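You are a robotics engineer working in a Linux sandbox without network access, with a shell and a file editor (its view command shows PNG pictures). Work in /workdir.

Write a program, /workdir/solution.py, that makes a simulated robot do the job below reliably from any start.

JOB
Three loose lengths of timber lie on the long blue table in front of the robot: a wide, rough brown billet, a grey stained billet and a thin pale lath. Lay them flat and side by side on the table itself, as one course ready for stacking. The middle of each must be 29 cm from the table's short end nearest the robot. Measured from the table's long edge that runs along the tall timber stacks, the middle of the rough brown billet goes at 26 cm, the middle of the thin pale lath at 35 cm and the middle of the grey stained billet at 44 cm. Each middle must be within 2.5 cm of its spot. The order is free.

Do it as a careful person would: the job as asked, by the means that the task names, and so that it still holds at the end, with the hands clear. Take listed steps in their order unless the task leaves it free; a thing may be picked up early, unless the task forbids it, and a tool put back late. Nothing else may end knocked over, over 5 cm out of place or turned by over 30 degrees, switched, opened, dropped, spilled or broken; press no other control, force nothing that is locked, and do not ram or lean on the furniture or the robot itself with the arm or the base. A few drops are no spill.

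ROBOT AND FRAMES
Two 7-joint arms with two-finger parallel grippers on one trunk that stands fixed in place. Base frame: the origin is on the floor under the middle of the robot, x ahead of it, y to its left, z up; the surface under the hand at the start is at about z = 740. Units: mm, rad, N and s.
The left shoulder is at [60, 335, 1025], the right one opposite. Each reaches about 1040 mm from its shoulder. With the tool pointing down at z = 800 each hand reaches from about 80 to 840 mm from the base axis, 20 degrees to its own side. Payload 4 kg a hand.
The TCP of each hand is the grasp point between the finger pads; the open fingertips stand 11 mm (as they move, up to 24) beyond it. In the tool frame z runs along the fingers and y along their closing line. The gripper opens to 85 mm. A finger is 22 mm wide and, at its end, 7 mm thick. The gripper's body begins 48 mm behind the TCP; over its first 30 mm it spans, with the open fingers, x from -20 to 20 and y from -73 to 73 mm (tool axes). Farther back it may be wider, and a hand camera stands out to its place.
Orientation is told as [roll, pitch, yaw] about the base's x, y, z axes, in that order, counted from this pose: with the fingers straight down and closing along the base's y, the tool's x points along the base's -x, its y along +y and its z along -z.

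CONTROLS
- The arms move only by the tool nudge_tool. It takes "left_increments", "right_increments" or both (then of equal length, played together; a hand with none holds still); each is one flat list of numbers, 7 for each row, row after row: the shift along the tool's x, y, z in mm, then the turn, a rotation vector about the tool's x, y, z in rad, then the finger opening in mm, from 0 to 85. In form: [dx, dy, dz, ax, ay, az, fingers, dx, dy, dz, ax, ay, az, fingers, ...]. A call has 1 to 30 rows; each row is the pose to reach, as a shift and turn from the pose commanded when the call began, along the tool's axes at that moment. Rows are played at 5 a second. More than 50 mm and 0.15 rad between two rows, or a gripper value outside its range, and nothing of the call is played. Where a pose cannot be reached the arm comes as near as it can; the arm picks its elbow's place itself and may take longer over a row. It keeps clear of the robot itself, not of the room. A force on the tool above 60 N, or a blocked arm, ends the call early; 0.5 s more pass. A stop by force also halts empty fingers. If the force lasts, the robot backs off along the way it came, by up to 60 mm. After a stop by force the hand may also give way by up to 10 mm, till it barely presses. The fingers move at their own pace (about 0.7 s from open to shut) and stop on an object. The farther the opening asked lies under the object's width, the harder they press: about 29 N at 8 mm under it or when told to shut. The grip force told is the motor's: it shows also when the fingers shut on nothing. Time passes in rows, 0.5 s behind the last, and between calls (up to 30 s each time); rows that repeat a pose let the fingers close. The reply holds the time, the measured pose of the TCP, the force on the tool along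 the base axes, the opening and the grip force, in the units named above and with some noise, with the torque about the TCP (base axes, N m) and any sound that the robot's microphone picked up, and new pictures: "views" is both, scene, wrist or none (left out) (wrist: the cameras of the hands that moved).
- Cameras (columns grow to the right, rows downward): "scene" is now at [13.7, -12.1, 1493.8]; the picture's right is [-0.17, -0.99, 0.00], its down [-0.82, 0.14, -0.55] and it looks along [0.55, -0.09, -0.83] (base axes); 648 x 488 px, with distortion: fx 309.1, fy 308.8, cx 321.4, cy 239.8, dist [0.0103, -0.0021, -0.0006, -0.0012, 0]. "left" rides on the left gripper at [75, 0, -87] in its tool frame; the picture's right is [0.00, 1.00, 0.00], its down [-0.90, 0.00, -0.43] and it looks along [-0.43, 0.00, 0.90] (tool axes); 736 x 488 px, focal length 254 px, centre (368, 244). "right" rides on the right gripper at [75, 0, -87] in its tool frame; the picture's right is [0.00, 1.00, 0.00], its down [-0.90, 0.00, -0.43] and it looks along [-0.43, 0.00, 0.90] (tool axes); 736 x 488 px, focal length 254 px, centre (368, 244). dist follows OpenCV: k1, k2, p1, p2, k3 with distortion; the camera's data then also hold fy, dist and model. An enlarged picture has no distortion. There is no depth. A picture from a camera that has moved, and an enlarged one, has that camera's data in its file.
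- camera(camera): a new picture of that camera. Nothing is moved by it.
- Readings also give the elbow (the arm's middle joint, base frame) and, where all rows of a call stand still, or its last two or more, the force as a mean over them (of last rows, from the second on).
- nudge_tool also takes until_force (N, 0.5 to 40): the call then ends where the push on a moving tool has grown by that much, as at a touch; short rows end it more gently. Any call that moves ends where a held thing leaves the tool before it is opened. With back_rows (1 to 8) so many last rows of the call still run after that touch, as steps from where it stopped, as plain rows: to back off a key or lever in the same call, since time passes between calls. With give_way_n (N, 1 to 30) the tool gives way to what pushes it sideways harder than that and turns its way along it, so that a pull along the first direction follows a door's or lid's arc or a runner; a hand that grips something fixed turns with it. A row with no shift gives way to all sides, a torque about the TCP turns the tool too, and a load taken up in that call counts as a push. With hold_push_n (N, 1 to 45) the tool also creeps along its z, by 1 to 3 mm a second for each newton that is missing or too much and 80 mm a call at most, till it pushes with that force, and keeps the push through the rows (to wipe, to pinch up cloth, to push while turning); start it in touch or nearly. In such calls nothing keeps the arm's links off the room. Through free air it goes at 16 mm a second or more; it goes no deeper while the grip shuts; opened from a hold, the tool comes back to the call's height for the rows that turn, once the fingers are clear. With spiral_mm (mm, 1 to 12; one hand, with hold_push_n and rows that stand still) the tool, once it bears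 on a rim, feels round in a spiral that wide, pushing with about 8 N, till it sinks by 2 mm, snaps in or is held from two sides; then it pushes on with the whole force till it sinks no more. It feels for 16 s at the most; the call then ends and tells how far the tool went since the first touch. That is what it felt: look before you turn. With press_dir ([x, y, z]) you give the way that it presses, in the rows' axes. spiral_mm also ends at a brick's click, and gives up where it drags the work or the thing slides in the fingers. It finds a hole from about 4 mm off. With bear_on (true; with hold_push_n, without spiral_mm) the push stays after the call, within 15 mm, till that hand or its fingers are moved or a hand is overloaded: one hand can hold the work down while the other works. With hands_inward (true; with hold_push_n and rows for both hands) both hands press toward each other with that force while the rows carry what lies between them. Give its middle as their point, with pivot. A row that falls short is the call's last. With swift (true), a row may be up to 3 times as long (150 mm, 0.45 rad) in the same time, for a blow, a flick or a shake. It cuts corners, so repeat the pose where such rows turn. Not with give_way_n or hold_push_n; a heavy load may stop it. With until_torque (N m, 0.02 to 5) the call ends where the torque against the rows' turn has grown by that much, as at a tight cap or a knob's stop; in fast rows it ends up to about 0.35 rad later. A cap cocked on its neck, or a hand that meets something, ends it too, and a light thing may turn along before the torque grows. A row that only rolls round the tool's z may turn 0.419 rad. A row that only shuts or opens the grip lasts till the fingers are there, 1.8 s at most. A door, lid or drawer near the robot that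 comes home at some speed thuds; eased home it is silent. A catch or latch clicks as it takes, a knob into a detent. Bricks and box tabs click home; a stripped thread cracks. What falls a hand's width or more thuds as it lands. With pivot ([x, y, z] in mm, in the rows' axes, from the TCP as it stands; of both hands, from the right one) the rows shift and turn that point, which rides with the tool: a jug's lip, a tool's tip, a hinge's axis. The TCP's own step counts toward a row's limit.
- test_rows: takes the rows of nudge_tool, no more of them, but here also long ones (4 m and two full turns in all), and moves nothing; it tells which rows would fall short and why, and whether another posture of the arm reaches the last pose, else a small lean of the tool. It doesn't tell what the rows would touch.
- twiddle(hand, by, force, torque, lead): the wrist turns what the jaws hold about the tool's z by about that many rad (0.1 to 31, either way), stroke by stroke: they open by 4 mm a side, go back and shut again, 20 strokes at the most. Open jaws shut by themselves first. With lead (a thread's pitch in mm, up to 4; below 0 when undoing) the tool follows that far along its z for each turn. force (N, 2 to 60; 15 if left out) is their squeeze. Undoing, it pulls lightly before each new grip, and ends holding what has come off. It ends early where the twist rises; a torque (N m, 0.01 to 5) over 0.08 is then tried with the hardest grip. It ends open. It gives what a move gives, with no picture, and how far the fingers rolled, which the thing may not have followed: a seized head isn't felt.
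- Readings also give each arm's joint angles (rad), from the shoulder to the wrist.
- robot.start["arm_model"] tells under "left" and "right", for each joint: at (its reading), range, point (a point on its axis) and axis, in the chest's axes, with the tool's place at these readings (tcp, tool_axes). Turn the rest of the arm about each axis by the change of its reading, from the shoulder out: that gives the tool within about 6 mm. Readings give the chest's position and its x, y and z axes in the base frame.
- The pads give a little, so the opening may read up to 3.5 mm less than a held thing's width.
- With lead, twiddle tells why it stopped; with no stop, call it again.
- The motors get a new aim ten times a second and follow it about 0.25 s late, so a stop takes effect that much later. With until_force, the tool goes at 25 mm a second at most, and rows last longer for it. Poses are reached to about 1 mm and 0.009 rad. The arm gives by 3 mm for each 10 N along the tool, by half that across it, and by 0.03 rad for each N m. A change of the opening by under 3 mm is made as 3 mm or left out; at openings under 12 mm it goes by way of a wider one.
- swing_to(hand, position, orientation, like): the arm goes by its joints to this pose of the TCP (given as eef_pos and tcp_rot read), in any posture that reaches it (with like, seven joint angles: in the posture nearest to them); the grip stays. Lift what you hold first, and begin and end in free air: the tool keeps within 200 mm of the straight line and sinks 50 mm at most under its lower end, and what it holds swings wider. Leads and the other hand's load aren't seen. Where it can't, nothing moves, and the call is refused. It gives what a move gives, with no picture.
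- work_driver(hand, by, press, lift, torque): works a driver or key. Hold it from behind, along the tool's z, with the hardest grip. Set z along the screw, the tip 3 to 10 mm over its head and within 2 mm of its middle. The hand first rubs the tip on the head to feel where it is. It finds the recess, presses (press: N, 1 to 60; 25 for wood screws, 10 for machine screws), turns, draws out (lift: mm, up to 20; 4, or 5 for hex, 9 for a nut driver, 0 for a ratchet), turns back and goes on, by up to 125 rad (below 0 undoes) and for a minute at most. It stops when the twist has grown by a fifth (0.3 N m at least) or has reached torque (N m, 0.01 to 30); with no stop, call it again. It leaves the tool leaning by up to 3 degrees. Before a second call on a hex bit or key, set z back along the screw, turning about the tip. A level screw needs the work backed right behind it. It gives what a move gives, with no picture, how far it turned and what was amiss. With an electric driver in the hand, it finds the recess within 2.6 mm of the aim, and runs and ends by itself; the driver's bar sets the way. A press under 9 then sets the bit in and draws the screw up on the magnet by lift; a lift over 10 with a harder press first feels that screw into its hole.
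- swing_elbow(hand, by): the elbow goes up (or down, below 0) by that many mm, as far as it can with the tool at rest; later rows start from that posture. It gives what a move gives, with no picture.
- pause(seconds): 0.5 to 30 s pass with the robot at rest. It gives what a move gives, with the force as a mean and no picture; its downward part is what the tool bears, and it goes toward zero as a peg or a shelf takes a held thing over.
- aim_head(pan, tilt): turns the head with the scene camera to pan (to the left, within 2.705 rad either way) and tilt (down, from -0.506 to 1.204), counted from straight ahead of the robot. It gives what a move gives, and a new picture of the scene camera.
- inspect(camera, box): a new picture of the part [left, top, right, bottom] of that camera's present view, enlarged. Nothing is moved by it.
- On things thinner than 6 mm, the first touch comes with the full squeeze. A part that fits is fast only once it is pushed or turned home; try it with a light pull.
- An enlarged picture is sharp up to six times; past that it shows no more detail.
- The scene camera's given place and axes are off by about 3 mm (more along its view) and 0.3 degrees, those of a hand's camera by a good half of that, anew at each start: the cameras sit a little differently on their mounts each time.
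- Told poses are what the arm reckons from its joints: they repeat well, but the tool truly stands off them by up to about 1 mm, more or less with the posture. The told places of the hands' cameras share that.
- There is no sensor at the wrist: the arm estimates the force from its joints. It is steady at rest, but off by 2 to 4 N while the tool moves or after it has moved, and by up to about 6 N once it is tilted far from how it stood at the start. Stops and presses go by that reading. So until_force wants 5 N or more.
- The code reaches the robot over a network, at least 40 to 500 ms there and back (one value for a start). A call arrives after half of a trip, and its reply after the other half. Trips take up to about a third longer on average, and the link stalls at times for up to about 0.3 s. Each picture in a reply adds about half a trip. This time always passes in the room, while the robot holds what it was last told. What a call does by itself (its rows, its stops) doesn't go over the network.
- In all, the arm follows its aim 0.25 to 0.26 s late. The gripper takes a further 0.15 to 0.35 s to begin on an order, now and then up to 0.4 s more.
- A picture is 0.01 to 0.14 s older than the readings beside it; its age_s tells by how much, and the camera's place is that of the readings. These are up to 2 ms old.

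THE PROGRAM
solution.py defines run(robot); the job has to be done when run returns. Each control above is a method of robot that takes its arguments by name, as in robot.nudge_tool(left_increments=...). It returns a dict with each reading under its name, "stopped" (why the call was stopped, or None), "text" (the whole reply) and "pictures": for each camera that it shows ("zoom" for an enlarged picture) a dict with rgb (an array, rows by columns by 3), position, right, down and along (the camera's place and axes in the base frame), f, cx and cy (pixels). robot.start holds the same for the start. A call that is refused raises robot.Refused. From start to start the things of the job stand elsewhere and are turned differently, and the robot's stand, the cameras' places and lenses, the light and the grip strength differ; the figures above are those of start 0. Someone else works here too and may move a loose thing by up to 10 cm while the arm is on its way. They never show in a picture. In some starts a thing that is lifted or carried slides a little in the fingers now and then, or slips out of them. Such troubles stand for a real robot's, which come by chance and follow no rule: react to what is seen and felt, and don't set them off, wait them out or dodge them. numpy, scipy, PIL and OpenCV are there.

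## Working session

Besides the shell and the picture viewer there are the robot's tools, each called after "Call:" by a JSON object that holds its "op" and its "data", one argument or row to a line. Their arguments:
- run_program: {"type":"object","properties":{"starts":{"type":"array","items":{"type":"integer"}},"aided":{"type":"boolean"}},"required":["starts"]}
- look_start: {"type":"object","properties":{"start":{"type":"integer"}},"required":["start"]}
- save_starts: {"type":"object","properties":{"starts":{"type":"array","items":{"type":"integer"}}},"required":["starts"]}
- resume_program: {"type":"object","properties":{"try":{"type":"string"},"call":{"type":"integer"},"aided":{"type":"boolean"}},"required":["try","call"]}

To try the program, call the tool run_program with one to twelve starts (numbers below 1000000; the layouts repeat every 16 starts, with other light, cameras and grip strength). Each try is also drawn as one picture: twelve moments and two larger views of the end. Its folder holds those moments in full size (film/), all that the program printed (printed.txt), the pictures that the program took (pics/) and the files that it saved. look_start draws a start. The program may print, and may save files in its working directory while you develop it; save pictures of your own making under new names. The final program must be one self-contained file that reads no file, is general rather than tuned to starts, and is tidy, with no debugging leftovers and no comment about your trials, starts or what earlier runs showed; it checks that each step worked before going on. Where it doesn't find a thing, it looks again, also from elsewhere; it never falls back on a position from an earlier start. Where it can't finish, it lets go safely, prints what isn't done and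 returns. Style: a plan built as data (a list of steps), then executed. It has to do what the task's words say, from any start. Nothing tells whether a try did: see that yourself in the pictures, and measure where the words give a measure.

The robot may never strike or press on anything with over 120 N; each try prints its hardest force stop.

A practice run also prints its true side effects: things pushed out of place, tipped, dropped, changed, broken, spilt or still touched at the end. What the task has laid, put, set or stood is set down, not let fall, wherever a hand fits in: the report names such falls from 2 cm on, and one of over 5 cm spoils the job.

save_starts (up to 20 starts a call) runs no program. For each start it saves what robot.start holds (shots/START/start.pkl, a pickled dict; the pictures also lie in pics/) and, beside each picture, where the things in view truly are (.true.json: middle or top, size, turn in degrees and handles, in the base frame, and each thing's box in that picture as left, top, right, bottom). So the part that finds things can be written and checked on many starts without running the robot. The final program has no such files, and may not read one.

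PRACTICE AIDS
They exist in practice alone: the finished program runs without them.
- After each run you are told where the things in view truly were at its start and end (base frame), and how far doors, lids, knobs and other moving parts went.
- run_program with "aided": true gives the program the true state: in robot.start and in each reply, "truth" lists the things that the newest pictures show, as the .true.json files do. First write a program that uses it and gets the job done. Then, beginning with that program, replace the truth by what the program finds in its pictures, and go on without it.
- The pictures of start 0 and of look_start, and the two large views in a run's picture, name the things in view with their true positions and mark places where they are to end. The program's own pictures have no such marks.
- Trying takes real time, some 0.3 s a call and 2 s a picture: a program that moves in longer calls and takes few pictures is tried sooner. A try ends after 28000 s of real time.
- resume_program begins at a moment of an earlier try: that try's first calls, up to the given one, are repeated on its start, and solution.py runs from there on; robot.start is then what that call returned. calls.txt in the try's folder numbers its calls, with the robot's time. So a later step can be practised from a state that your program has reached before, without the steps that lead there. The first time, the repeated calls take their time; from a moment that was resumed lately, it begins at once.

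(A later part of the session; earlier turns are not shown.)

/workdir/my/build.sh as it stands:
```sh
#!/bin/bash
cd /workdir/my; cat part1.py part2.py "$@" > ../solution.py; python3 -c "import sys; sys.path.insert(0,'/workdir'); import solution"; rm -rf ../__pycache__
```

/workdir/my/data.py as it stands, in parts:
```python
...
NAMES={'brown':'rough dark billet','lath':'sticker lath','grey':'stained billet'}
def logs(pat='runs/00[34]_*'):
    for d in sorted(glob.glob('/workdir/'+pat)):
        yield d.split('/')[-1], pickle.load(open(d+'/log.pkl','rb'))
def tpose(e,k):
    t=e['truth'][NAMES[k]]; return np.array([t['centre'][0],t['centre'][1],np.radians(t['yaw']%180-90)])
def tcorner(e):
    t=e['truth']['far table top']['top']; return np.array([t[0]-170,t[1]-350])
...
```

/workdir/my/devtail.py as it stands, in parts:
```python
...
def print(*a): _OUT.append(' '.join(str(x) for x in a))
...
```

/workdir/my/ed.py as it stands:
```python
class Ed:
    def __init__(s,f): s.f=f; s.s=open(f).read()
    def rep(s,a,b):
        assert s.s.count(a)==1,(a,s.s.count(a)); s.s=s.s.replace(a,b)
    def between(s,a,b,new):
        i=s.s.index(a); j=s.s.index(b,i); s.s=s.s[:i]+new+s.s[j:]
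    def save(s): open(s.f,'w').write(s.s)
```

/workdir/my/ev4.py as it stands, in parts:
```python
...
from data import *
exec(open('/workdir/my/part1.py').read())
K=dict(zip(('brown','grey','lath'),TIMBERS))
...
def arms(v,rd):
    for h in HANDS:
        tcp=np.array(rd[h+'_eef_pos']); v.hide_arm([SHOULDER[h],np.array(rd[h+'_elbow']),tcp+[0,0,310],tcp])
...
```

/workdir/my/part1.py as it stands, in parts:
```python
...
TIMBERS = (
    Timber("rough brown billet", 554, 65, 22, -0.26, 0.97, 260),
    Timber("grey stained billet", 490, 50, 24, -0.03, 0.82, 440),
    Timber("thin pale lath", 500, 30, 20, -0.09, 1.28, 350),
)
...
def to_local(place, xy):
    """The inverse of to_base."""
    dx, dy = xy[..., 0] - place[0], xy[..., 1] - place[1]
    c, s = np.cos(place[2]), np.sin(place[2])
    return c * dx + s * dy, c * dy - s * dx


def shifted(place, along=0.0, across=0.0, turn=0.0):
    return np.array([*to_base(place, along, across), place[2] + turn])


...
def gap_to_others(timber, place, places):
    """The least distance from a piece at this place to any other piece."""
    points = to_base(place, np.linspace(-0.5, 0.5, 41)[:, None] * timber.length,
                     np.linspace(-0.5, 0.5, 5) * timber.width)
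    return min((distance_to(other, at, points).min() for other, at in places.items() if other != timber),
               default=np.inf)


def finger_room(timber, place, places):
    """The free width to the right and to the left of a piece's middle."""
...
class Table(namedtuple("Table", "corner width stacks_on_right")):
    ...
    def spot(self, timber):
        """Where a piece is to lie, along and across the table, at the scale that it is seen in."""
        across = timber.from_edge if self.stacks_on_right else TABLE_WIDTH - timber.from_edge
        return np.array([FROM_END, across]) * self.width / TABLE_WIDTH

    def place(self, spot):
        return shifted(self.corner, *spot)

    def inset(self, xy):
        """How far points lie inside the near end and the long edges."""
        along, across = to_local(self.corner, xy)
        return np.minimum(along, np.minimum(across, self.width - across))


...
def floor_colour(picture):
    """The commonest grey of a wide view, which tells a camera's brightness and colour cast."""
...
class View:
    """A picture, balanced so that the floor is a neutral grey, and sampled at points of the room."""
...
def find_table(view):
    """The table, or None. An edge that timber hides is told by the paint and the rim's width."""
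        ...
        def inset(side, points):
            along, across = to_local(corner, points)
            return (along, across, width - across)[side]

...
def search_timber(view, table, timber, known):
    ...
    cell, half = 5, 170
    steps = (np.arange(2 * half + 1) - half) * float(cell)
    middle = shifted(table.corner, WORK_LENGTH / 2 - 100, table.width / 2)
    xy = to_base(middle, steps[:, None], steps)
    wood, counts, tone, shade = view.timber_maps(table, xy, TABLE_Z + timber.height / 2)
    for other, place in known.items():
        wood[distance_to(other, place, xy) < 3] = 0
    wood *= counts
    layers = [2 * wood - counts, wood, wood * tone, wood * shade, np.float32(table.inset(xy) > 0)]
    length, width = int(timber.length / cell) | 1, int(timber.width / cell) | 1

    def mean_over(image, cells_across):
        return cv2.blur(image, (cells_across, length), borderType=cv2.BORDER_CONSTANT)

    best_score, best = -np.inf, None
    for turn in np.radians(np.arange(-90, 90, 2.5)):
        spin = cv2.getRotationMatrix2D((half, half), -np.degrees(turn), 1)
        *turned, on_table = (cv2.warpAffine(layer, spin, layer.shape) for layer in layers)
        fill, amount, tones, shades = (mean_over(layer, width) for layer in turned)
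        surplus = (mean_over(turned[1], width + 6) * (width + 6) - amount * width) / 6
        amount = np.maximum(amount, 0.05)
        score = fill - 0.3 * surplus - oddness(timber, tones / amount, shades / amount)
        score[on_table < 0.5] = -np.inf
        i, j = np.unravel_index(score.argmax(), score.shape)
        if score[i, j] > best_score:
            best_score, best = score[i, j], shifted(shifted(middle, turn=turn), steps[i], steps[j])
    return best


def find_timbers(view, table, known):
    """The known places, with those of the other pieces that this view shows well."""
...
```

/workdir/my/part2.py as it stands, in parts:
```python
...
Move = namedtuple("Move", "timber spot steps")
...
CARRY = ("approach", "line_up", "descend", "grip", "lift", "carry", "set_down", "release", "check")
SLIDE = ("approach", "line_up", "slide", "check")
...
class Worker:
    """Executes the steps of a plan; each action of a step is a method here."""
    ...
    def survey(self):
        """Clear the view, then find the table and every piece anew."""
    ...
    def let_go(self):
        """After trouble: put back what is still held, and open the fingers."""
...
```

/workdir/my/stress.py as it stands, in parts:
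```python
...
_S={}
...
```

Call:
{"op": "run_program", "data": {
  "starts": [1110,1111,1112,1113,1114,1115,1116,1117]
}}

```text
start 1110: the program ran to its end; ended at 168 s after 84 calls; force stops 0; side effects: none; picture: runs/012_start1110/film.png
truly, at the start (base frame, mm): rough dark billet middle [603.0, -329.0, 751.0], turned 90.0 degrees; far table top top [470.0, -30.0, 740.0], turned 90.0 degrees; sticker lath middle [532.0, 179.0, 750.0], turned 90.0 degrees; stained billet middle [606.0, 275.0, 752.0], turned 90.0 degrees
truly, at the end (base frame, mm): rough dark billet middle [584.0, -120.0, 751.0], turned 90.0 degrees; far table top top [470.0, -30.0, 740.0], turned 90.0 degrees; sticker lath middle [586.0, -25.0, 750.0], turned 90.0 degrees; stained billet middle [593.0, 67.0, 752.0], turned 91.0 degrees
the events: {('descend', 3): 'displace', ('set_down', 2): 'slip'}
the test drops thin pale lath
the test event is over
planning anew: the thin pale lath has slipped out
the test displaces grey stained billet [609.36 265.25   0.  ] to [692.24 260.79  -0.22]
the test event is over
planning anew: the fingers met something on their way down at the grey stained billet
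done: the three pieces lie on their spots

start 1111: the program ran to its end; ended at 183 s after 85 calls; force stops 0; side effects: none; picture: runs/012_start1111/film.png
truly, at the start (base frame, mm): rough dark billet middle [451.0, -178.0, 751.0], turned 90.0 degrees; far table top top [420.0, -80.0, 740.0], turned 90.0 degrees; sticker lath middle [483.0, 6.0, 750.0], turned 90.0 degrees; stained billet middle [535.0, 223.0, 752.0], turned 90.0 degrees
truly, at the end (base frame, mm): rough dark billet middle [532.0, -166.0, 751.0], turned 90.0 degrees; far table top top [420.0, -80.0, 740.0], turned 90.0 degrees; sticker lath middle [537.0, -72.0, 750.0], turned 90.0 degrees; stained billet middle [534.0, 19.0, 752.0], turned 90.0 degrees
the events: {('descend', 1): 'displace', ('set_down', 1): 'slip'}
the test displaces rough brown billet [ 460.29 -172.28   -0.  ] to [ 548.42 -191.8    -0.  ]
the test event is over
planning anew: the fingers met something on their way down at the rough brown billet
the test drops rough brown billet
the test event is over
planning anew: the rough brown billet has slipped out
done: the three pieces lie on their spots

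start 1112: the program ran to its end; ended at 169 s after 86 calls; force stops 0; side effects: none; picture: runs/012_start1112/film.png
truly, at the start (base frame, mm): rough dark billet middle [529.0, -245.0, 751.0], turned 90.0 degrees; far table top top [420.0, -30.0, 740.0], turned 90.0 degrees; sticker lath middle [506.0, 145.0, 750.0], turned 90.0 degrees; stained billet middle [578.0, 273.0, 752.0], turned 90.0 degrees
truly, at the end (base frame, mm): rough dark billet middle [532.0, -115.0, 751.0], turned 90.0 degrees; far table top top [420.0, -30.0, 740.0], turned 90.0 degrees; sticker lath middle [537.0, -22.0, 750.0], turned 90.0 degrees; stained billet middle [535.0, 72.0, 752.0], turned 90.0 degrees
the events: {('descend', 2): 'displace', ('set_down', 2): 'slip'}
the test displaces thin pale lath [505.14 142.65  -0.  ] to [498.3   43.49  -0.  ]
the test event is over
planning anew: what the fingers shut on is not as wide as the thin pale lath
the test drops thin pale lath
the test event is over
planning anew: the thin pale lath has slipped out
done: the three pieces lie on their spots

start 1113: the program ran to its end; ended at 167 s after 88 calls; force stops 0; side effects: none; picture: runs/012_start1113/film.png
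truly, at the start (base frame, mm): rough dark billet middle [485.0, -208.0, 751.0], turned 90.0 degrees; far table top top [420.0, -30.0, 740.0], turned 90.0 degrees; sticker lath middle [547.0, 124.0, 750.0], turned 90.0 degrees; stained billet middle [505.0, 266.0, 752.0], turned 90.0 degrees
truly, at the end (base frame, mm): rough dark billet middle [532.0, -116.0, 751.0], turned 90.0 degrees; far table top top [420.0, -30.0, 740.0], turned 90.0 degrees; sticker lath middle [536.0, -27.0, 750.0], turned 90.0 degrees; stained billet middle [539.0, 67.0, 752.0], turned 90.0 degrees
the events: {('descend', 3): 'displace', ('set_down', 2): 'slip'}
the test drops thin pale lath
the test event is over
planning anew: the thin pale lath has slipped out
the test displaces grey stained billet [507.75 265.54   0.  ] to [425.06 275.92   0.  ]
the test event is over
planning anew: the grey stained billet does not lie as planned
done: the three pieces lie on their spots

start 1114: the program ran to its end; ended at 177 s after 86 calls; force stops 0; side effects: none; picture: runs/012_start1114/film.png
truly, at the start (base frame, mm): rough dark billet middle [470.0, -274.0, 751.0], turned 90.0 degrees; far table top top [370.0, -30.0, 740.0], turned 90.0 degrees; sticker lath middle [505.0, 181.0, 750.0], turned 90.0 degrees; stained billet middle [498.0, 279.0, 752.0], turned 90.0 degrees
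truly, at the end (base frame, mm): rough dark billet middle [488.0, -115.0, 751.0], turned 90.0 degrees; far table top top [370.0, -30.0, 740.0], turned 90.0 degrees; sticker lath middle [488.0, -24.0, 750.0], turned 90.0 degrees; stained billet middle [485.0, 66.0, 752.0], turned 90.0 degrees
the events: {('descend', 3): 'displace', ('set_down', 3): 'slip'}
the test displaces grey stained billet [499.76 274.36  -0.  ] to [532.57 195.67  -0.05]
the test event is over
planning anew: what the fingers shut on is not as wide as the grey stained billet
the test drops grey stained billet
the test event is over
planning anew: the grey stained billet has slipped out
done: the three pieces lie on their spots

start 1115: the program ran to its end; ended at 203 s after 97 calls; force stops 0; side effects: none; picture: runs/012_start1115/film.png
truly, at the start (base frame, mm): rough dark billet middle [566.0, -209.0, 751.0], turned 90.0 degrees; far table top top [420.0, -30.0, 740.0], turned 90.0 degrees; sticker lath middle [525.0, 164.0, 750.0], turned 90.0 degrees; stained billet middle [482.0, 269.0, 752.0], turned 90.0 degrees
truly, at the end (base frame, mm): rough dark billet middle [534.0, -116.0, 751.0], turned 90.0 degrees; far table top top [420.0, -30.0, 740.0], turned 90.0 degrees; sticker lath middle [536.0, -28.0, 750.0], turned 90.0 degrees; stained billet middle [533.0, 66.0, 752.0], turned 90.0 degrees
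the events: {('descend', 2): 'displace', ('set_down', 2): 'slip'}
the test displaces thin pale lath [518.42 161.36  -0.  ] to [455.16 122.46   0.19]
the test event is over
planning anew: the fingers met something on their way down at the thin pale lath
the test drops thin pale lath
the test event is over
planning anew: the thin pale lath has slipped out
planning anew: the grey stained billet does not lie as planned
done: the three pieces lie on their spots

start 1116: the program ran to its end; ended at 201 s after 84 calls; force stops 0; side effects: none; picture: runs/012_start1116/film.png
truly, at the start (base frame, mm): rough dark billet middle [529.0, -273.0, 751.0], turned 90.0 degrees; far table top top [420.0, 20.0, 740.0], turned 90.0 degrees; sticker lath middle [578.0, 152.0, 750.0], turned 90.0 degrees; stained billet middle [474.0, 315.0, 752.0], turned 90.0 degrees
truly, at the end (base frame, mm): rough dark billet middle [533.0, -65.0, 751.0], turned 90.0 degrees; far table top top [420.0, 20.0, 740.0], turned 90.0 degrees; sticker lath middle [537.0, 26.0, 750.0], turned 90.0 degrees; stained billet middle [534.0, 117.0, 752.0], turned 90.0 degrees
the events: {('descend', 2): 'displace', ('set_down', 3): 'slip'}
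the test displaces thin pale lath [581.71 158.41   0.  ] to [596.14 118.01   0.  ]
the test event is over
planning anew: the fingers met something on their way down at the thin pale lath
the test drops grey stained billet
the test event is over
planning anew: the grey stained billet has slipped out
done: the three pieces lie on their spots

start 1117: the program ran to its end; ended at 169 s after 84 calls; force stops 0; side effects: none; picture: runs/012_start1117/film.png
truly, at the start (base frame, mm): rough dark billet middle [471.0, -146.0, 751.0], turned 90.0 degrees; far table top top [420.0, -30.0, 740.0], turned 90.0 degrees; sticker lath middle [494.0, 204.0, 750.0], turned 90.0 degrees; stained billet middle [429.0, 260.0, 752.0], turned 90.0 degrees
truly, at the end (base frame, mm): rough dark billet middle [532.0, -115.0, 751.0], turned 90.0 degrees; far table top top [420.0, -30.0, 740.0], turned 90.0 degrees; sticker lath middle [543.0, -23.0, 750.0], turned 90.0 degrees; stained billet middle [543.0, 70.0, 752.0], turned 90.0 degrees
the events: {('descend', 2): 'displace', ('set_down', 1): 'slip'}
the test drops rough brown billet
the test event is over
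planning anew: the rough brown billet has slipped out
the test displaces rough brown billet [ 540.29 -107.87    0.  ] to [561.02 -77.12   0.  ]
the test event is over
planning anew: the fingers met something on their way down at the rough brown billet
done: the three pieces lie on their spots
```

```bash
cd /workdir && grep -h STOP runs/012_*/out.txt | cut -c1-200 | head -30; cd my; cat > stress3.py <<'E'
def _events(rng): return {}
_b0=_before
def _before(p):
    _b0(p); rng=_S['rng']; _S['busy']=True
    h=Worker(p); h.survey()
    for t in [TIMBERS[i] for i in rng.permutation(3)]*2:
        for _ in range(5000):
            q=shifted(h.table.corner,rng.uniform(160,480),rng.uniform(40,640),rng.uniform(-.6,.6)*rng.integers(0,2))
            if gap_to_others(t,q,h.places)>6 and finger_room(t,q,h.places).min()>16: break
        m=Move(t,np.array(to_local(h.table.corner,q)),CARRY)
        print('the test lays',t.name,m.spot,round(np.degrees(q[2])))
        try:
            for act in CARRY[:-1]:
                getattr(h,act)(m)
                if act=='approach': h.target[2]=q[2]
        except Trouble as e: print('the test had trouble:',e); h.let_go()
        h.survey()
        if len(h.places)<3: print('the test lost a piece'); break
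    _S['busy']=False
    r=p.start; p.start=dict(h.arms.reply,pictures=r['pictures']); print('the test is set up')
E
./build.sh devtail.py stress.py stress3.py
```

```text
    25 t52.5 set_down left [592.6, -22.9, 783.8] F[-0.3, -0.3, -2.0] o0.0 j7 2.229 STOP stopped in row 9 (left hand): the force on the tool changed by as much as was asked; the commanded pose now li
    26 t53.9 set_down left [592.6, -23.0, 783.8] F[0.0, -0.5, -2.2] o0.0 j7 2.229 STOP stopped in row 4 (left hand): the force on the tool changed by as much as was asked; the commanded pose now li
    53 t105.9 descend left [605.1, 273.6, 778.9] F[-1.0, 0.1, 1.2] o72.6 j7 2.56 STOP stopped in row 9 (left hand): the force on the tool changed by as much as was asked; the commanded pose now li
    54 t107.3 descend left [605.1, 273.6, 778.6] F[-0.9, -0.5, 1.0] o73.3 j7 2.557 STOP stopped in row 4 (left hand): the force on the tool changed by as much as was asked; the commanded pose now li
    25 t55.1 descend right [453.1, -180.2, 772.6] F[-0.2, 0.2, 1.3] o84.8 j7 2.021 STOP stopped in row 9 (right hand): the force on the tool changed by as much as was asked; the commanded pose now l
    26 t56.6 descend right [453.0, -179.5, 772.6] F[-0.7, 0.3, 3.1] o85.1 j7 2.016 STOP stopped in row 3 (right hand): the force on the tool changed by as much as was asked; the commanded pose now l
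    39 t83.1 set_down right [533.8, -164.2, 785.7] F[0.5, 0.8, -0.2] o0.0 j7 2.19 STOP stopped in row 5 (right hand): the force on the tool changed by as much as was asked; the commanded pose now l
    40 t84.6 set_down right [533.8, -164.2, 785.7] F[1.2, 0.7, 0.2] o0.0 j7 2.19 STOP stopped in row 4 (right hand): the force on the tool changed by as much as was asked; the commanded pose now l
    79 t171.3 set_down left [533.2, 20.0, 769.4] F[0.0, -0.4, -4.0] o50.2 j7 2.246 STOP stopped in row 10 (left hand): the force on the tool changed by as much as was asked; the commanded pose now l
    80 t173.1 set_down left [533.3, 19.8, 769.4] F[0.7, -1.0, -3.5] o50.2 j7 2.244 STOP stopped in row 3 (left hand): the force on the tool changed by as much as was asked; the commanded pose now li
    30 t60.7 set_down left [503.2, 45.9, 770.6] F[1.2, 1.2, 0.3] o29.9 j7 2.023 STOP stopped in row 11 (left hand): the force on the tool changed by as much as was asked; the commanded pose now l
    54 t107.0 set_down right [537.5, -22.6, 783.6] F[-1.3, -1.0, 1.3] o0.0 j7 2.215 STOP stopped in row 9 (right hand): the force on the tool changed by as much as was asked; the commanded pose now l
    55 t108.3 set_down right [537.4, -22.7, 783.6] F[-1.2, -0.4, 1.4] o0.0 j7 2.206 STOP stopped in row 4 (right hand): the force on the tool changed by as much as was asked; the commanded pose now l
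    25 t48.2 set_down left [540.0, -25.1, 783.6] F[1.2, -0.5, 1.1] o0.0 j7 2.042 STOP stopped in row 8 (left hand): the force on the tool changed by as much as was asked; the commanded pose now li
    26 t49.6 set_down left [540.0, -25.5, 783.6] F[0.7, 0.0, 1.4] o0.0 j7 2.042 STOP stopped in row 4 (left hand): the force on the tool changed by as much as was asked; the commanded pose now li
    66 t136.3 set_down left [492.3, 68.5, 787.8] F[1.1, -0.3, -0.9] o0.0 j7 2.025 STOP stopped in row 6 (left hand): the force on the tool changed by as much as was asked; the commanded pose now li
    67 t137.7 set_down left [492.6, 68.4, 787.7] F[1.2, 0.0, 0.5] o0.0 j7 2.019 STOP stopped in row 3 (left hand): the force on the tool changed by as much as was asked; the commanded pose now li
    80 t165.4 set_down left [489.2, 65.4, 768.0] F[0.9, 0.0, -2.1] o50.0 j7 1.99 STOP stopped in row 10 (left hand): the force on the tool changed by as much as was asked; the commanded pose now l
    38 t79.8 descend left [530.4, 162.8, 779.5] F[0.6, -1.3, 0.8] o52.9 j7 2.251 STOP stopped in row 9 (left hand): the force on the tool changed by as much as was asked; the commanded pose now li
    39 t81.4 descend left [530.4, 159.8, 778.6] F[-2.5, -2.1, 2.6] o53.2 j7 2.246 STOP stopped in row 4 (left hand): the force on the tool changed by as much as was asked; the commanded pose now li
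    52 t108.7 set_down left [544.0, -22.1, 783.9] F[0.3, -1.2, 1.8] o0.0 j7 2.093 STOP stopped in row 8 (left hand): the force on the tool changed by as much as was asked; the commanded pose now li
    53 t110.1 set_down left [544.4, -22.4, 783.9] F[0.1, -1.1, 2.1] o0.0 j7 2.093 STOP stopped in row 4 (left hand): the force on the tool changed by as much as was asked; the commanded pose now li
    38 t92.6 descend left [583.0, 150.7, 780.4] F[-0.2, -0.8, 3.0] o52.5 j7 2.276 STOP stopped in row 9 (left hand): the force on the tool changed by as much as was asked; the commanded pose now li
    39 t94.4 descend left [583.4, 149.7, 779.4] F[0.6, -0.4, 2.6] o52.8 j7 2.286 STOP stopped in row 4 (left hand): the force on the tool changed by as much as was asked; the commanded pose now li
    65 t157.2 set_down left [541.9, 118.4, 788.3] F[0.2, -0.6, 0.9] o0.0 j7 2.176 STOP stopped in row 6 (left hand): the force on the tool changed by as much as was asked; the commanded pose now li
    66 t158.9 set_down left [542.0, 118.4, 788.3] F[0.2, -0.9, 0.3] o0.0 j7 2.18 STOP stopped in row 4 (left hand): the force on the tool changed by as much as was asked; the commanded pose now li
    12 t24.2 set_down right [542.6, -113.5, 786.0] F[1.1, -0.6, 3.3] o0.0 j7 2.407 STOP stopped in row 6 (right hand): the force on the tool changed by as much as was asked; the commanded pose now l
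    13 t25.5 set_down right [542.9, -115.2, 786.0] F[2.0, -0.7, 1.8] o0.0 j7 2.407 STOP stopped in row 3 (right hand): the force on the tool changed by as much as was asked; the commanded pose now l
    40 t79.1 descend right [544.1, -112.3, 771.1] F[2.3, -0.6, 1.1] o85.5 j7 2.374 STOP stopped in row 10 (right hand): the force on the tool changed by as much as was asked; the commanded pose now 
    41 t80.7 descend right [544.1, -110.1, 770.3] F[2.4, -0.6, 0.7] o85.5 j7 2.372 STOP stopped in row 4 (right hand): the force on the tool changed by as much as was asked; the commanded pose now l
```

Call:
{"op": "run_program", "data": {
  "starts": [1120,1121,1122,1123,1124,1125]
}}

```text
start 1120: the program ran to its end; ended at 241 s after 116 calls; force stops 0; side effects: none; picture: runs/013_start1120/film.png
truly, at the start (base frame, mm): rough dark billet middle [566.0, -313.0, 751.0], turned 90.0 degrees; far table top top [420.0, -80.0, 740.0], turned 90.0 degrees; sticker lath middle [559.0, 114.0, 750.0], turned 90.0 degrees; stained billet middle [490.0, 229.0, 752.0], turned 90.0 degrees
truly, at the end (base frame, mm): rough dark billet middle [534.0, -164.0, 751.0], turned 90.0 degrees; far table top top [420.0, -80.0, 740.0], turned 90.0 degrees; sticker lath middle [534.0, -74.0, 750.0], turned 90.0 degrees; stained billet middle [532.0, 19.0, 752.0], turned 90.0 degrees
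the events: {}
the test lays thin pale lath [228.73 479.89] -9
the test lays rough brown billet [212.6  255.33] 0
the test lays grey stained billet [187.84 109.48] -3
the test lays thin pale lath [256.48 468.9 ] 0
the test lays rough brown billet [256.61 370.32] 0
the test had trouble: the grey stained billet is not where the survey saw it
the test lays grey stained billet [263.2  131.27] 0
the test is set up
done: the three pieces lie on their spots

start 1121: the program ran to its end; ended at 281 s after 135 calls; force stops 0; side effects: none; picture: runs/013_start1121/film.png
truly, at the start (base frame, mm): rough dark billet middle [451.0, -235.0, 751.0], turned 90.0 degrees; far table top top [420.0, 20.0, 740.0], turned 90.0 degrees; sticker lath middle [444.0, 192.0, 750.0], turned 90.0 degrees; stained billet middle [486.0, 328.0, 752.0], turned 90.0 degrees
truly, at the end (base frame, mm): rough dark billet middle [534.0, -64.0, 751.0], turned 90.0 degrees; far table top top [420.0, 20.0, 740.0], turned 90.0 degrees; sticker lath middle [538.0, 27.0, 750.0], turned 90.0 degrees; stained billet middle [535.0, 116.0, 752.0], turned 89.0 degrees
the events: {}
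the test lays thin pale lath [215.66 316.43] -33
the test lays rough brown billet [399.57  44.85] 0
the test lays grey stained billet [341.29 593.84] 0
the test lays thin pale lath [370.07 288.61] 0
the test lays rough brown billet [471.86 133.21] 0
the test lays grey stained billet [433.23 565.94] -34
the test is set up
planning anew: the grey stained billet does not lie as planned
done: the three pieces lie on their spots

start 1122: the program ran to its end; ended at 326 s after 159 calls; force stops 0; side effects: none; picture: runs/013_start1122/film.png
truly, at the start (base frame, mm): rough dark billet middle [485.0, -147.0, 751.0], turned 90.0 degrees; far table top top [420.0, 20.0, 740.0], turned 90.0 degrees; sticker lath middle [426.0, 174.0, 750.0], turned 90.0 degrees; stained billet middle [528.0, 313.0, 752.0], turned 90.0 degrees
truly, at the end (base frame, mm): rough dark billet middle [532.0, -65.0, 751.0], turned 91.0 degrees; far table top top [420.0, 20.0, 740.0], turned 90.0 degrees; sticker lath middle [537.0, 26.0, 750.0], turned 90.0 degrees; stained billet middle [525.0, 118.0, 752.0], turned 90.0 degrees
the events: {}
the test lays rough brown billet [306. 127.] 0
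the test lays thin pale lath [339.75 440.67] 0
the test lays grey stained billet [465.72 622.2 ] 17
the test lays rough brown billet [284.8  285.97] 0
the test lays thin pale lath [163.13 561.86] 32
the test lays grey stained billet [450.64 119.49] 2
the test had trouble: the left hand fell short of its aim
the test is set up
planning anew: the fingers met something on their way down at the thin pale lath
planning anew: the thin pale lath does not lie as planned
planning anew: the thin pale lath does not lie as planned
done: the three pieces lie on their spots

start 1123: the program ran to its end; ended at 254 s after 124 calls; force stops 0; side effects: none; picture: runs/013_start1123/film.png
truly, at the start (base frame, mm): rough dark billet middle [559.0, -281.0, 751.0], turned 90.0 degrees; far table top top [420.0, 20.0, 740.0], turned 90.0 degrees; sticker lath middle [561.0, 231.0, 750.0], turned 90.0 degrees; stained billet middle [465.0, 320.0, 752.0], turned 90.0 degrees
truly, at the end (base frame, mm): rough dark billet middle [537.0, -64.0, 751.0], turned 89.0 degrees; far table top top [420.0, 20.0, 740.0], turned 90.0 degrees; sticker lath middle [537.0, 25.0, 750.0], turned 90.0 degrees; stained billet middle [535.0, 119.0, 752.0], turned 90.0 degrees
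the events: {}
the test lays grey stained billet [232.46 465.42] -8
the test lays rough brown billet [345.88  82.42] 16
the test lays thin pale lath [321.63 276.11] 24
the test lays grey stained billet [276.14 533.76] 0
the test lays rough brown billet [351.77 138.39] 33
the test lays thin pale lath [310.21 455.92] 0
the test is set up
done: the three pieces lie on their spots

start 1124: the program ran to its end; ended at 289 s after 122 calls; force stops 0; side effects: none; picture: runs/013_start1124/film.png
truly, at the start (base frame, mm): rough dark billet middle [526.0, -335.0, 751.0], turned 90.0 degrees; far table top top [420.0, -80.0, 740.0], turned 90.0 degrees; sticker lath middle [557.0, 44.0, 750.0], turned 90.0 degrees; stained billet middle [574.0, 206.0, 752.0], turned 90.0 degrees
truly, at the end (base frame, mm): rough dark billet middle [535.0, -164.0, 751.0], turned 90.0 degrees; far table top top [420.0, -80.0, 740.0], turned 90.0 degrees; sticker lath middle [536.0, -73.0, 750.0], turned 89.0 degrees; stained billet middle [533.0, 14.0, 752.0], turned 90.0 degrees
the events: {}
the test lays grey stained billet [435.42 293.62] -2
the test lays rough brown billet [414.76 575.46] -18
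the test lays thin pale lath [199.91 427.87] -12
the test lays grey stained billet [289.8  155.46] -6
the test lays rough brown billet [361.34 614.16] -9
the test lays thin pale lath [434.98 486.71] 0
the test is set up
done: the three pieces lie on their spots

start 1125: the program ran to its end; ended at 288 s after 122 calls; force stops 0; side effects: none; picture: runs/013_start1125/film.png
truly, at the start (base frame, mm): rough dark billet middle [546.0, -299.0, 751.0], turned 90.0 degrees; far table top top [470.0, 20.0, 740.0], turned 90.0 degrees; sticker lath middle [748.0, 200.0, 750.0], turned 90.0 degrees; stained billet middle [626.0, 328.0, 752.0], turned 90.0 degrees
truly, at the end (base frame, mm): rough dark billet middle [579.0, -64.0, 751.0], turned 90.0 degrees; far table top top [470.0, 20.0, 740.0], turned 90.0 degrees; sticker lath middle [587.0, 25.0, 750.0], turned 90.0 degrees; stained billet middle [585.0, 114.0, 752.0], turned 90.0 degrees
the events: {}
the test lays grey stained billet [445.99 368.11] 0
the test lays rough brown billet [336.67 639.62] -5
the test had trouble: the left hand fell short of its aim
the test lays thin pale lath [346.27 470.86] 0
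the test lays grey stained billet [311.1  285.02] 0
the test lays rough brown billet [315.81 600.44] 0
the test had trouble: the left hand fell short of its aim
the test lays thin pale lath [292.88 454.91] 0
the test is set up
planning anew: the rough brown billet does not lie as planned
done: the three pieces lie on their spots
```

```bash
cd /workdir && sed -n '/test is set up/,$p' runs/013_start1122/out.txt | grep -v ' survey ' | cut -c1-175; echo; grep -B8 'fell short' runs/013_start1125/out.txt | cut -c1-220
```

```text
the test is set up
SURVEY [ 254.36 -329.4     0.  ] 685 [('brown', [284.0, 288.5, 0.3]), ('stained', [476.2, 628.6, 17.5]), ('pale', [199.3, 587.1, 31.9])]
MOVE rough brown billet [290.85 260.76] descend
    87 t182.8 approach right [538.8, -41.7, 941.7] F[1.7, -0.8, -0.9] o84.8 j7 2.311
  found right 0.0 [526.24 -36.75  -0.  ] target [533.1 -64.5   0. ] open None
    88 t184.9 line_up right [525.9, -36.6, 809.8] F[4.2, -0.3, 0.3] o84.8 j7 2.204
  found right 0.0 [526.24 -37.25  -0.  ] target [533.1 -64.5   0. ] open 85.0
    89 t186.1 descend right [526.5, -37.4, 795.7] F[1.8, -0.1, -0.1] o84.8 j7 2.189
    90 t188.7 descend right [526.5, -37.0, 760.1] F[1.8, -0.5, -0.6] o84.8 j7 2.171
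    91 t190.8 grip right [526.7, -36.9, 760.5] F[1.4, -1.6, 0.4] o65.6 j7 2.171
    92 t193.2 lift right [526.0, -36.4, 795.2] F[2.4, 0.2, -6.5] o65.6 j7 2.182
    93 t194.4 carry right [533.3, -64.1, 795.5] F[1.3, -0.4, -7.8] o65.6 j7 2.244
    94 t197.2 set_down right [533.6, -64.7, 760.4] F[1.7, -0.1, 0.4] o65.6 j7 2.227
    95 t198.8 release right [533.5, -65.0, 759.5] F[1.8, -0.6, 1.3] o84.8 j7 2.227
SURVEY [ 254.52 -329.37    0.  ] 685 [('brown', [290.0, 261.0, 0.6]), ('stained', [475.2, 628.3, 17.5]), ('pale', [199.3, 587.1, 31.9])]
MOVE thin pale lath [290.85 351.02] descend
    100 t208.7 approach left [453.7, 257.6, 945.9] F[0.1, 1.3, 0.9] o85.1 j7 2.117
  found left 0.0 [450.73 262.48   0.56] target [542.35  26.42   0.  ] open 85.0
    101 t210.8 line_up left [450.1, 262.6, 816.0] F[0.2, 0.1, 0.7] o45.1 j7 1.955
  found left 0.0 [449.93 263.74   0.57] target [542.35  26.42   0.  ] open 44.5
    102 t212.2 descend left [447.9, 267.4, 801.1] F[1.0, 2.0, 0.7] o45.1 j7 1.934
    103 t214.3 descend left [449.2, 267.3, 785.4] F[0.3, 1.5, 3.4] o45.6 j7 1.908 STOP stopped in row 7 (left hand): the force on the tool changed by as much as was asked; the
    104 t215.7 descend left [450.1, 264.0, 783.6] F[-1.4, 0.4, 3.7] o46.1 j7 1.885 STOP stopped in row 4 (left hand): the force on the tool changed by as much as was asked; th
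planning anew: the fingers met something on their way down at the thin pale lath
SURVEY [ 254.51 -329.36    0.  ] 685 [('brown', [290.0, 261.0, 0.6]), ('stained', [474.9, 629.2, 17.2]), ('pale', [199.3, 587.1, 31.9])]
MOVE thin pale lath [183.44 612.56] slide
    109 t224.4 approach left [454.0, 258.0, 945.3] F[1.2, 1.2, 0.1] o85.1 j7 2.1
  found left 0.0 [450.19 263.32   0.57] target [434.32 288.78   0.  ] open 44.5
    110 t226.5 line_up left [450.4, 262.7, 816.3] F[0.0, 1.1, 0.7] o45.1 j7 1.93
  found left 0.0 [450.19 263.32   0.57] target [434.32 288.78   0.  ] open 44.5
    111 t228.3 slide left [450.5, 262.8, 816.5] F[0.5, 0.8, 1.1] o0.0 j7 1.925
    112 t231.2 slide left [450.4, 263.9, 784.0] F[-0.9, 0.4, 3.0] o0.0 j7 1.876 STOP stopped in row 11 (left hand): the force on the tool changed by as much as was asked; the 
    113 t232.6 slide left [450.5, 264.0, 784.0] F[0.2, 0.6, 2.0] o0.0 j7 1.874 STOP stopped in row 3 (left hand): the force on the tool changed by as much as was asked; the co
    114 t233.6 slide left [450.5, 264.0, 783.9] F[-2.3, 2.9, 13.6] o0.0 j7 1.873
    115 t236.4 slide left [435.5, 287.4, 783.9] F[1.4, -0.1, 9.9] o0.0 j7 1.909
SURVEY [ 254.45 -329.38    0.  ] 685 [('brown', [290.0, 261.0, 0.6]), ('stained', [474.9, 629.3, 17.5]), ('pale', [103.5, 562.7, 30.6])]
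planning anew: the thin pale lath does not lie as planned
MOVE grey stained billet [290.85 441.28] descend
    120 t245.5 approach left [712.5, 294.0, 944.5] F[1.9, 1.3, 1.0] o85.1 j7 2.519
  found left 0.1 [727.43 305.7    0.31] target [543.39 117.68   0.  ] open 44.5
    121 t247.6 line_up left [721.7, 304.6, 815.2] F[-0.1, 1.0, 0.9] o72.0 j7 2.47
  found left 0.1 [727.43 305.7    0.31] target [543.39 117.68   0.  ] open 72.0
    122 t248.9 descend left [724.9, 304.2, 799.1] F[-0.3, 0.7, 1.6] o72.0 j7 2.463
    123 t251.6 descend left [726.7, 305.8, 764.5] F[0.8, -0.6, 2.2] o72.0 j7 2.454
    124 t253.7 grip left [727.1, 305.3, 765.4] F[1.1, 1.5, 0.7] o49.9 j7 2.456
    125 t255.3 lift left [727.6, 306.2, 799.1] F[1.2, 1.1, -2.9] o49.9 j7 2.471
    126 t258.3 carry left [542.7, 117.9, 799.5] F[1.9, 0.2, -2.7] o49.9 j7 2.161
    127 t261.0 set_down left [543.1, 117.7, 769.4] F[0.5, 1.4, -2.1] o49.9 j7 2.138 STOP stopped in row 10 (left hand): the force on the tool changed by as much as was asked; 
    128 t262.4 set_down left [543.2, 117.9, 769.4] F[0.5, 0.6, 0.0] o49.9 j7 2.138 STOP stopped in row 3 (left hand): the force on the tool changed by as much as was asked; th
    129 t264.0 release left [543.4, 117.8, 769.4] F[0.4, 1.0, 1.7] o72.3 j7 2.138
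SURVEY [ 254.67 -329.44    0.  ] 685 [('brown', [290.0, 261.0, 0.6]), ('stained', [281.0, 441.0, -0.6]), ('pale', [99.1, 560.2, 30.6])]
MOVE thin pale lath [290.85 351.02] descend
    134 t274.4 approach left [352.8, 230.6, 947.0] F[1.2, 0.9, 0.8] o85.1 j7 2.066
  found left 0.0 [350.77 235.17   0.53] target [542.67  26.13   0.  ] open 72.0
    135 t276.5 line_up left [350.2, 235.3, 815.9] F[1.2, 1.5, 0.5] o52.5 j7 1.717
  found left 0.0 [350.26 236.03   0.53] target [542.67  26.13   0.  ] open 52.0
    136 t277.7 descend left [350.5, 236.8, 801.3] F[1.1, 1.6, 0.9] o52.5 j7 1.677
    137 t280.3 descend left [350.5, 235.8, 766.2] F[2.1, 1.1, 0.2] o52.5 j7 1.573
    138 t281.9 grip left [350.7, 235.7, 766.3] F[1.9, 0.2, 0.0] o30.1 j7 1.571
    139 t283.7 lift left [349.9, 235.8, 811.3] F[1.1, 0.6, -1.0] o30.1 j7 1.702
    140 t287.2 carry left [543.6, 26.8, 811.6] F[0.1, 1.2, -0.9] o30.1 j7 2.135
    141 t290.4 set_down left [542.8, 26.7, 766.7] F[1.6, 1.0, 4.3] o30.1 j7 2.115
    142 t292.2 release left [542.7, 26.9, 766.6] F[1.4, 0.5, 1.8] o52.5 j7 2.115
SURVEY [ 254.54 -329.46    0.  ] 685 [('brown', [290.0, 262.0, 0.7]), ('stained', [281.0, 440.5, -0.6]), ('pale', [346.0, 349.6, -0.5])]
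planning anew: the thin pale lath does not lie as planned
MOVE thin pale lath [290.88 351.07] descend
    147 t303.7 approach left [602.1, 21.0, 945.6] F[0.6, 0.7, -0.2] o85.1 j7 2.346
  found left 0.0 [589.3   25.93  -0.  ] target [534.18  27.37   0.  ] open 52.0
    148 t305.8 line_up left [589.8, 25.6, 816.0] F[0.8, 1.3, 0.1] o52.5 j7 2.251
  found left 0.0 [589.3   26.93  -0.  ] target [534.18  27.37   0.  ] open 52.0
    149 t307.0 descend left [589.1, 27.6, 802.3] F[0.5, 1.2, 0.5] o52.5 j7 2.244
    150 t309.8 descend left [589.0, 26.6, 765.3] F[1.0, 1.5, 0.8] o52.5 j7 2.225
    151 t311.4 grip left [589.1, 26.6, 765.7] F[0.6, 1.6, 0.7] o30.1 j7 2.225
    152 t313.1 lift left [589.4, 27.0, 800.9] F[1.8, 0.4, -1.0] o30.1 j7 2.243
    153 t314.5 carry left [534.1, 28.2, 800.8] F[1.3, 1.6, -1.2] o30.1 j7 2.121
    154 t317.1 set_down left [535.0, 26.8, 765.8] F[0.8, 1.2, -0.2] o30.1 j7 2.094
    155 t318.7 release left [535.0, 26.7, 766.0] F[0.4, 0.9, 1.7] o52.5 j7 2.096
SURVEY [ 254.65 -329.54    0.  ] 685 [('brown', [290.0, 262.5, 0.5]), ('stained', [281.0, 440.5, -0.6]), ('pale', [292.0, 350.1, -0.6])]
done: the three pieces lie on their spots

    15 t36.5 survey left [447.8, 453.6, 1000.3] F[0.3, -2.0, -2.2] o85.1 j7 2.798
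SURVEY [ 298.04 -327.41   -0.  ] 685 [('brown', [248.0, 37.7, 0.0]), ('stained', [442.0, 366.2, -0.3]), ('pale', [451.0, 526.7, 0.0])]
the test lays rough brown billet [336.67 639.62] -5
MOVE rough brown billet [336.67 639.62] descend
    17 t44.1 approach left [494.0, -288.2, 934.5] F[0.7, -1.2, -0.7] o85.1 j7 2.114
  found left 0.3 [ 549.09 -298.69    0.  ] target [638.84 303.11  -0.  ] open 72.0
    18 t47.9 line_up left [526.3, -295.8, 832.1] F[0.8, -0.6, 0.0] o85.1 j7 2.115 EXTRA ['left hand out of reach, approached as far as the arm can: row 6 (row 6: joint 4 at its end (1 is at the shoulder); short by 22.0 m
    19 t49.5 line_up left [529.4, -296.1, 821.2] F[-1.4, -1.8, -0.2] o85.1 j7 2.114 EXTRA ['left hand out of reach, approached as far as the arm can: row 1 (row 1: joint 4 at its end (1 is at the shoulder); short by 12.0
the test had trouble: the left hand fell short of its aim
--
    48 t117.8 survey left [450.4, 454.8, 1000.3] F[0.4, -0.1, 0.7] o85.1 j7 3.063
SURVEY [ 298.3 -327.8   -0. ] 685 [('brown', [247.0, 37.6, 0.0]), ('stained', [315.0, 285.6, -0.3]), ('pale', [347.0, 471.1, -0.3])]
the test lays rough brown billet [315.81 600.44] 0
MOVE rough brown billet [315.81 600.44] descend
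    50 t125.5 approach left [492.9, -288.8, 933.8] F[-0.9, -1.9, -0.2] o85.1 j7 2.121
  found left 0.3 [ 549.34 -298.97    0.  ] target [618.83 263.77  -0.  ] open 72.0
    51 t128.9 line_up left [522.8, -295.8, 841.0] F[-1.2, -0.9, -0.8] o85.1 j7 2.128 EXTRA ['left hand out of reach, approached as far as the arm can: row 5 (row 5: joint 4 at its end (1 is at the shoulder); short by 11.
    52 t131.3 line_up left [530.9, -296.5, 818.2] F[-0.7, -1.2, 0.2] o85.1 j7 2.124 EXTRA ['left hand out of reach, approached as far as the arm can: row 2 (row 2: joint 4 at its end (1 is at the shoulder); short by 9.0 
the test had trouble: the left hand fell short of its aim
```

View /workdir/runs/013_start1122/film.png

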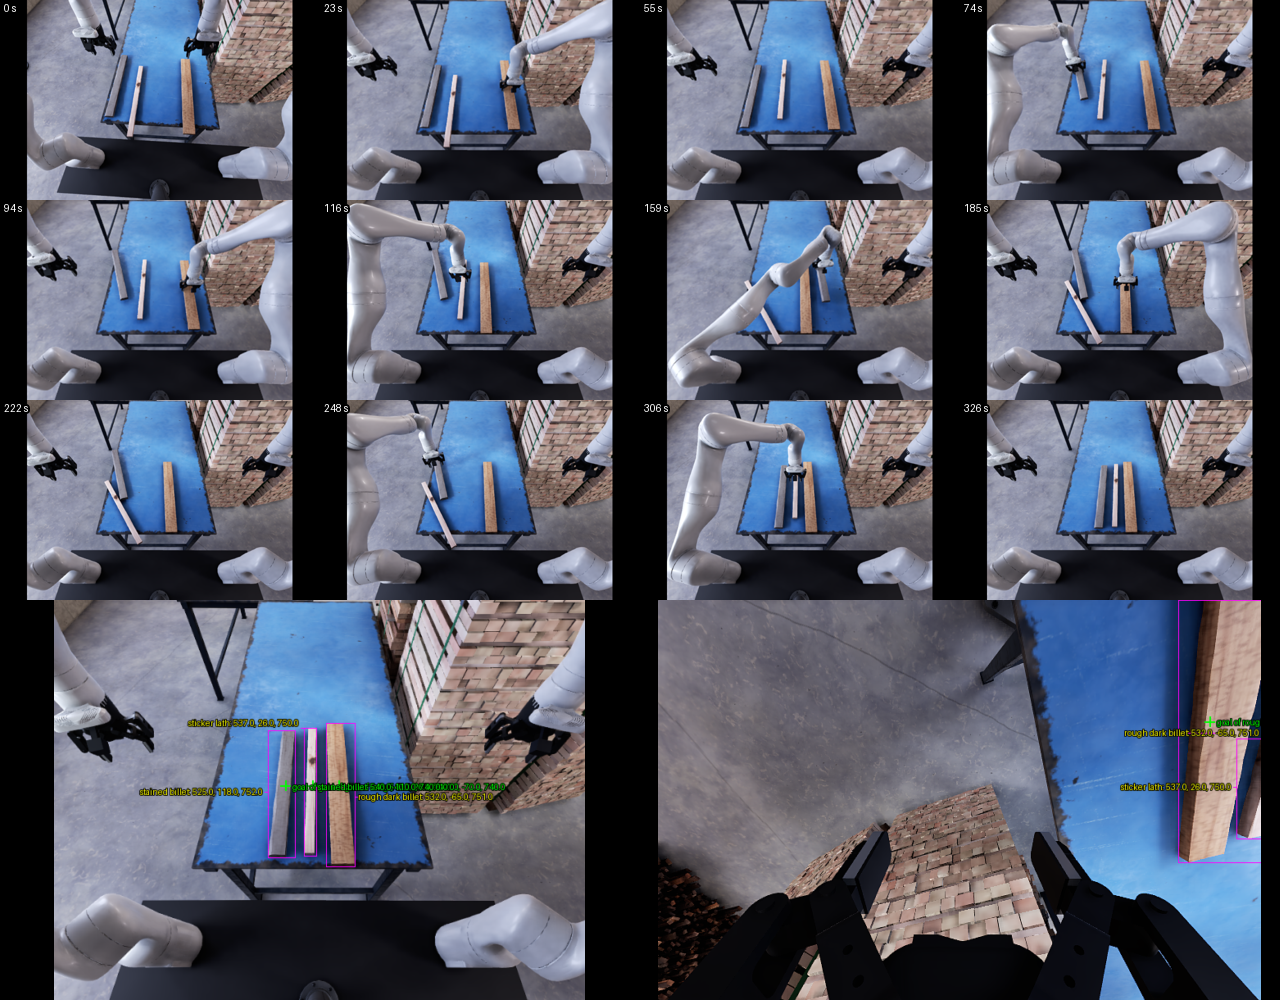

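```bash
cd /workdir/my && python3 - <<'E'
from ed import Ed
e=Ed('part1.py')
e.rep('np.float32(table.inset(xy) > 0)]','np.float32(np.clip(table.inset(xy), 0, 150))]')
e.rep('*turned, on_table = (','*turned, inset = (')
e.rep('''        score[on_table < 0.5] = -np.inf
''','''        # Of the places that look alike, as when both ends overhang, the innermost is taken.
        score = np.where(inset > 0, score + inset / 3000, -np.inf)
''')
e.save()
E
cat > ev6.py <<'E'
from ev4 import *
R={k:[] for k in K}; A={k:[] for k in K}
for n,L in logs():
    e=[e for e in L if 'scene' in e['pictures']][-1]; p=e['pictures']['scene']
    v=View(p,floor_colour(p)); arms(v,e['read']); T=find_table(v); P=find_timbers(v,T,{})
    for q,t in K.items():
        if t not in P or NAMES[q] not in e['truth']: print(n,q,'missing'); continue
        R[q].append((P[t]-T.place(T.spot(t)))[:2]-(tpose(e,q)[:2]-tcorner(e)-(290,t.from_edge+5)))
for q in K: r=np.array(R[q]); print(q,len(r),r.mean(0),r.std(0),r.min(0),r.max(0))
E
python3 ev6.py; python3 ev4.py f 0 | grep -vE '^0[01]._start.*True \| brown .* \| grey .* \| lath' 
cat > stress4.py <<'E'
def _events(rng): return {}
_b0=_before
def _before(p):
    _b0(p); rng=_S['rng']; _S['busy']=True
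    h=Worker(p); h.survey(); B,G,L=TIMBERS
    def do(t,spot,steps):
        m=Move(t,np.array(spot),steps); print('the test lays',t.name,m.spot,steps[2])
        try:
            for act in steps[:-1]: getattr(h,act)(m)
        except Trouble as e: print('the test had trouble:',e); h.let_go()
        h.survey()
    def loc(t): return np.array(to_local(h.table.corner,h.places[t]))
    def against(t,o,side):
        near_=loc(o)[1]+side*(t.width+o.width)/2; al=loc(t)[0]
        if abs(loc(t)[1]-near_)>35: do(t,(al,near_+side*25),CARRY)
        do(t,(al,near_+side*rng.uniform(-3,6)),SLIDE)
    mode=int(rng.integers(0,4)); print('the mode',mode)
    if mode==0: against(L,G,-1)
    if mode==1: against(L,G,-1); against(B,L,-1)
    if mode==2: do(B,h.table.spot(B),CARRY); against(L,B,1)
    if mode==3: do(B,h.table.spot(B),CARRY); do(L,h.table.spot(L),CARRY); against(G,L,1)
    _S['busy']=False
    r=p.start; p.start=dict(h.arms.reply,pictures=r['pictures']); print('the test is set up')
E
./build.sh devtail.py stress.py stress4.py
```

```text
table 33 [ -2.1   4.7  -0.1 682.9] [3.3 4.1 0.2 4.5] [ -8.4  -3.6  -0.4 673.6] [  4.7  16.9   0.3 693.8]
brown 33 [4.7 0.6] [3.7 3.6] [11.  11.6] colour [-26.3  97.1 100. ] [-29.3  88.6  99.8] [-21.6 103.6 100. ]
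grey 33 [ 2.3 -3.9] [4.8 3.9] [ 9.  10.2] colour [ -2.9  81.9 100. ] [-3.8 74.8 99. ] [ -1.7  86.1 100. ]
lath 33 [ 2.2 -0.5] [2.6 3.8] [8.  9.9] colour [ -9.5 128.  100. ] [-10.8 119.9 100. ] [ -6.8 134.3 100. ]Traceback (most recent call last):
  File "/workdir/my/ev6.py", line 5, in <module>
    v=View(p,floor_colour(p)); arms(v,e['read']); T=find_table(v); P=find_timbers(v,T,{})
                                                                     ~~~~~~~~~~~~^^^^^^^^
  File "<string>", line 441, in find_timbers
  File "<string>", line 408, in search_timber
AttributeError: 'NoneType' object has no attribute 'corner'
```

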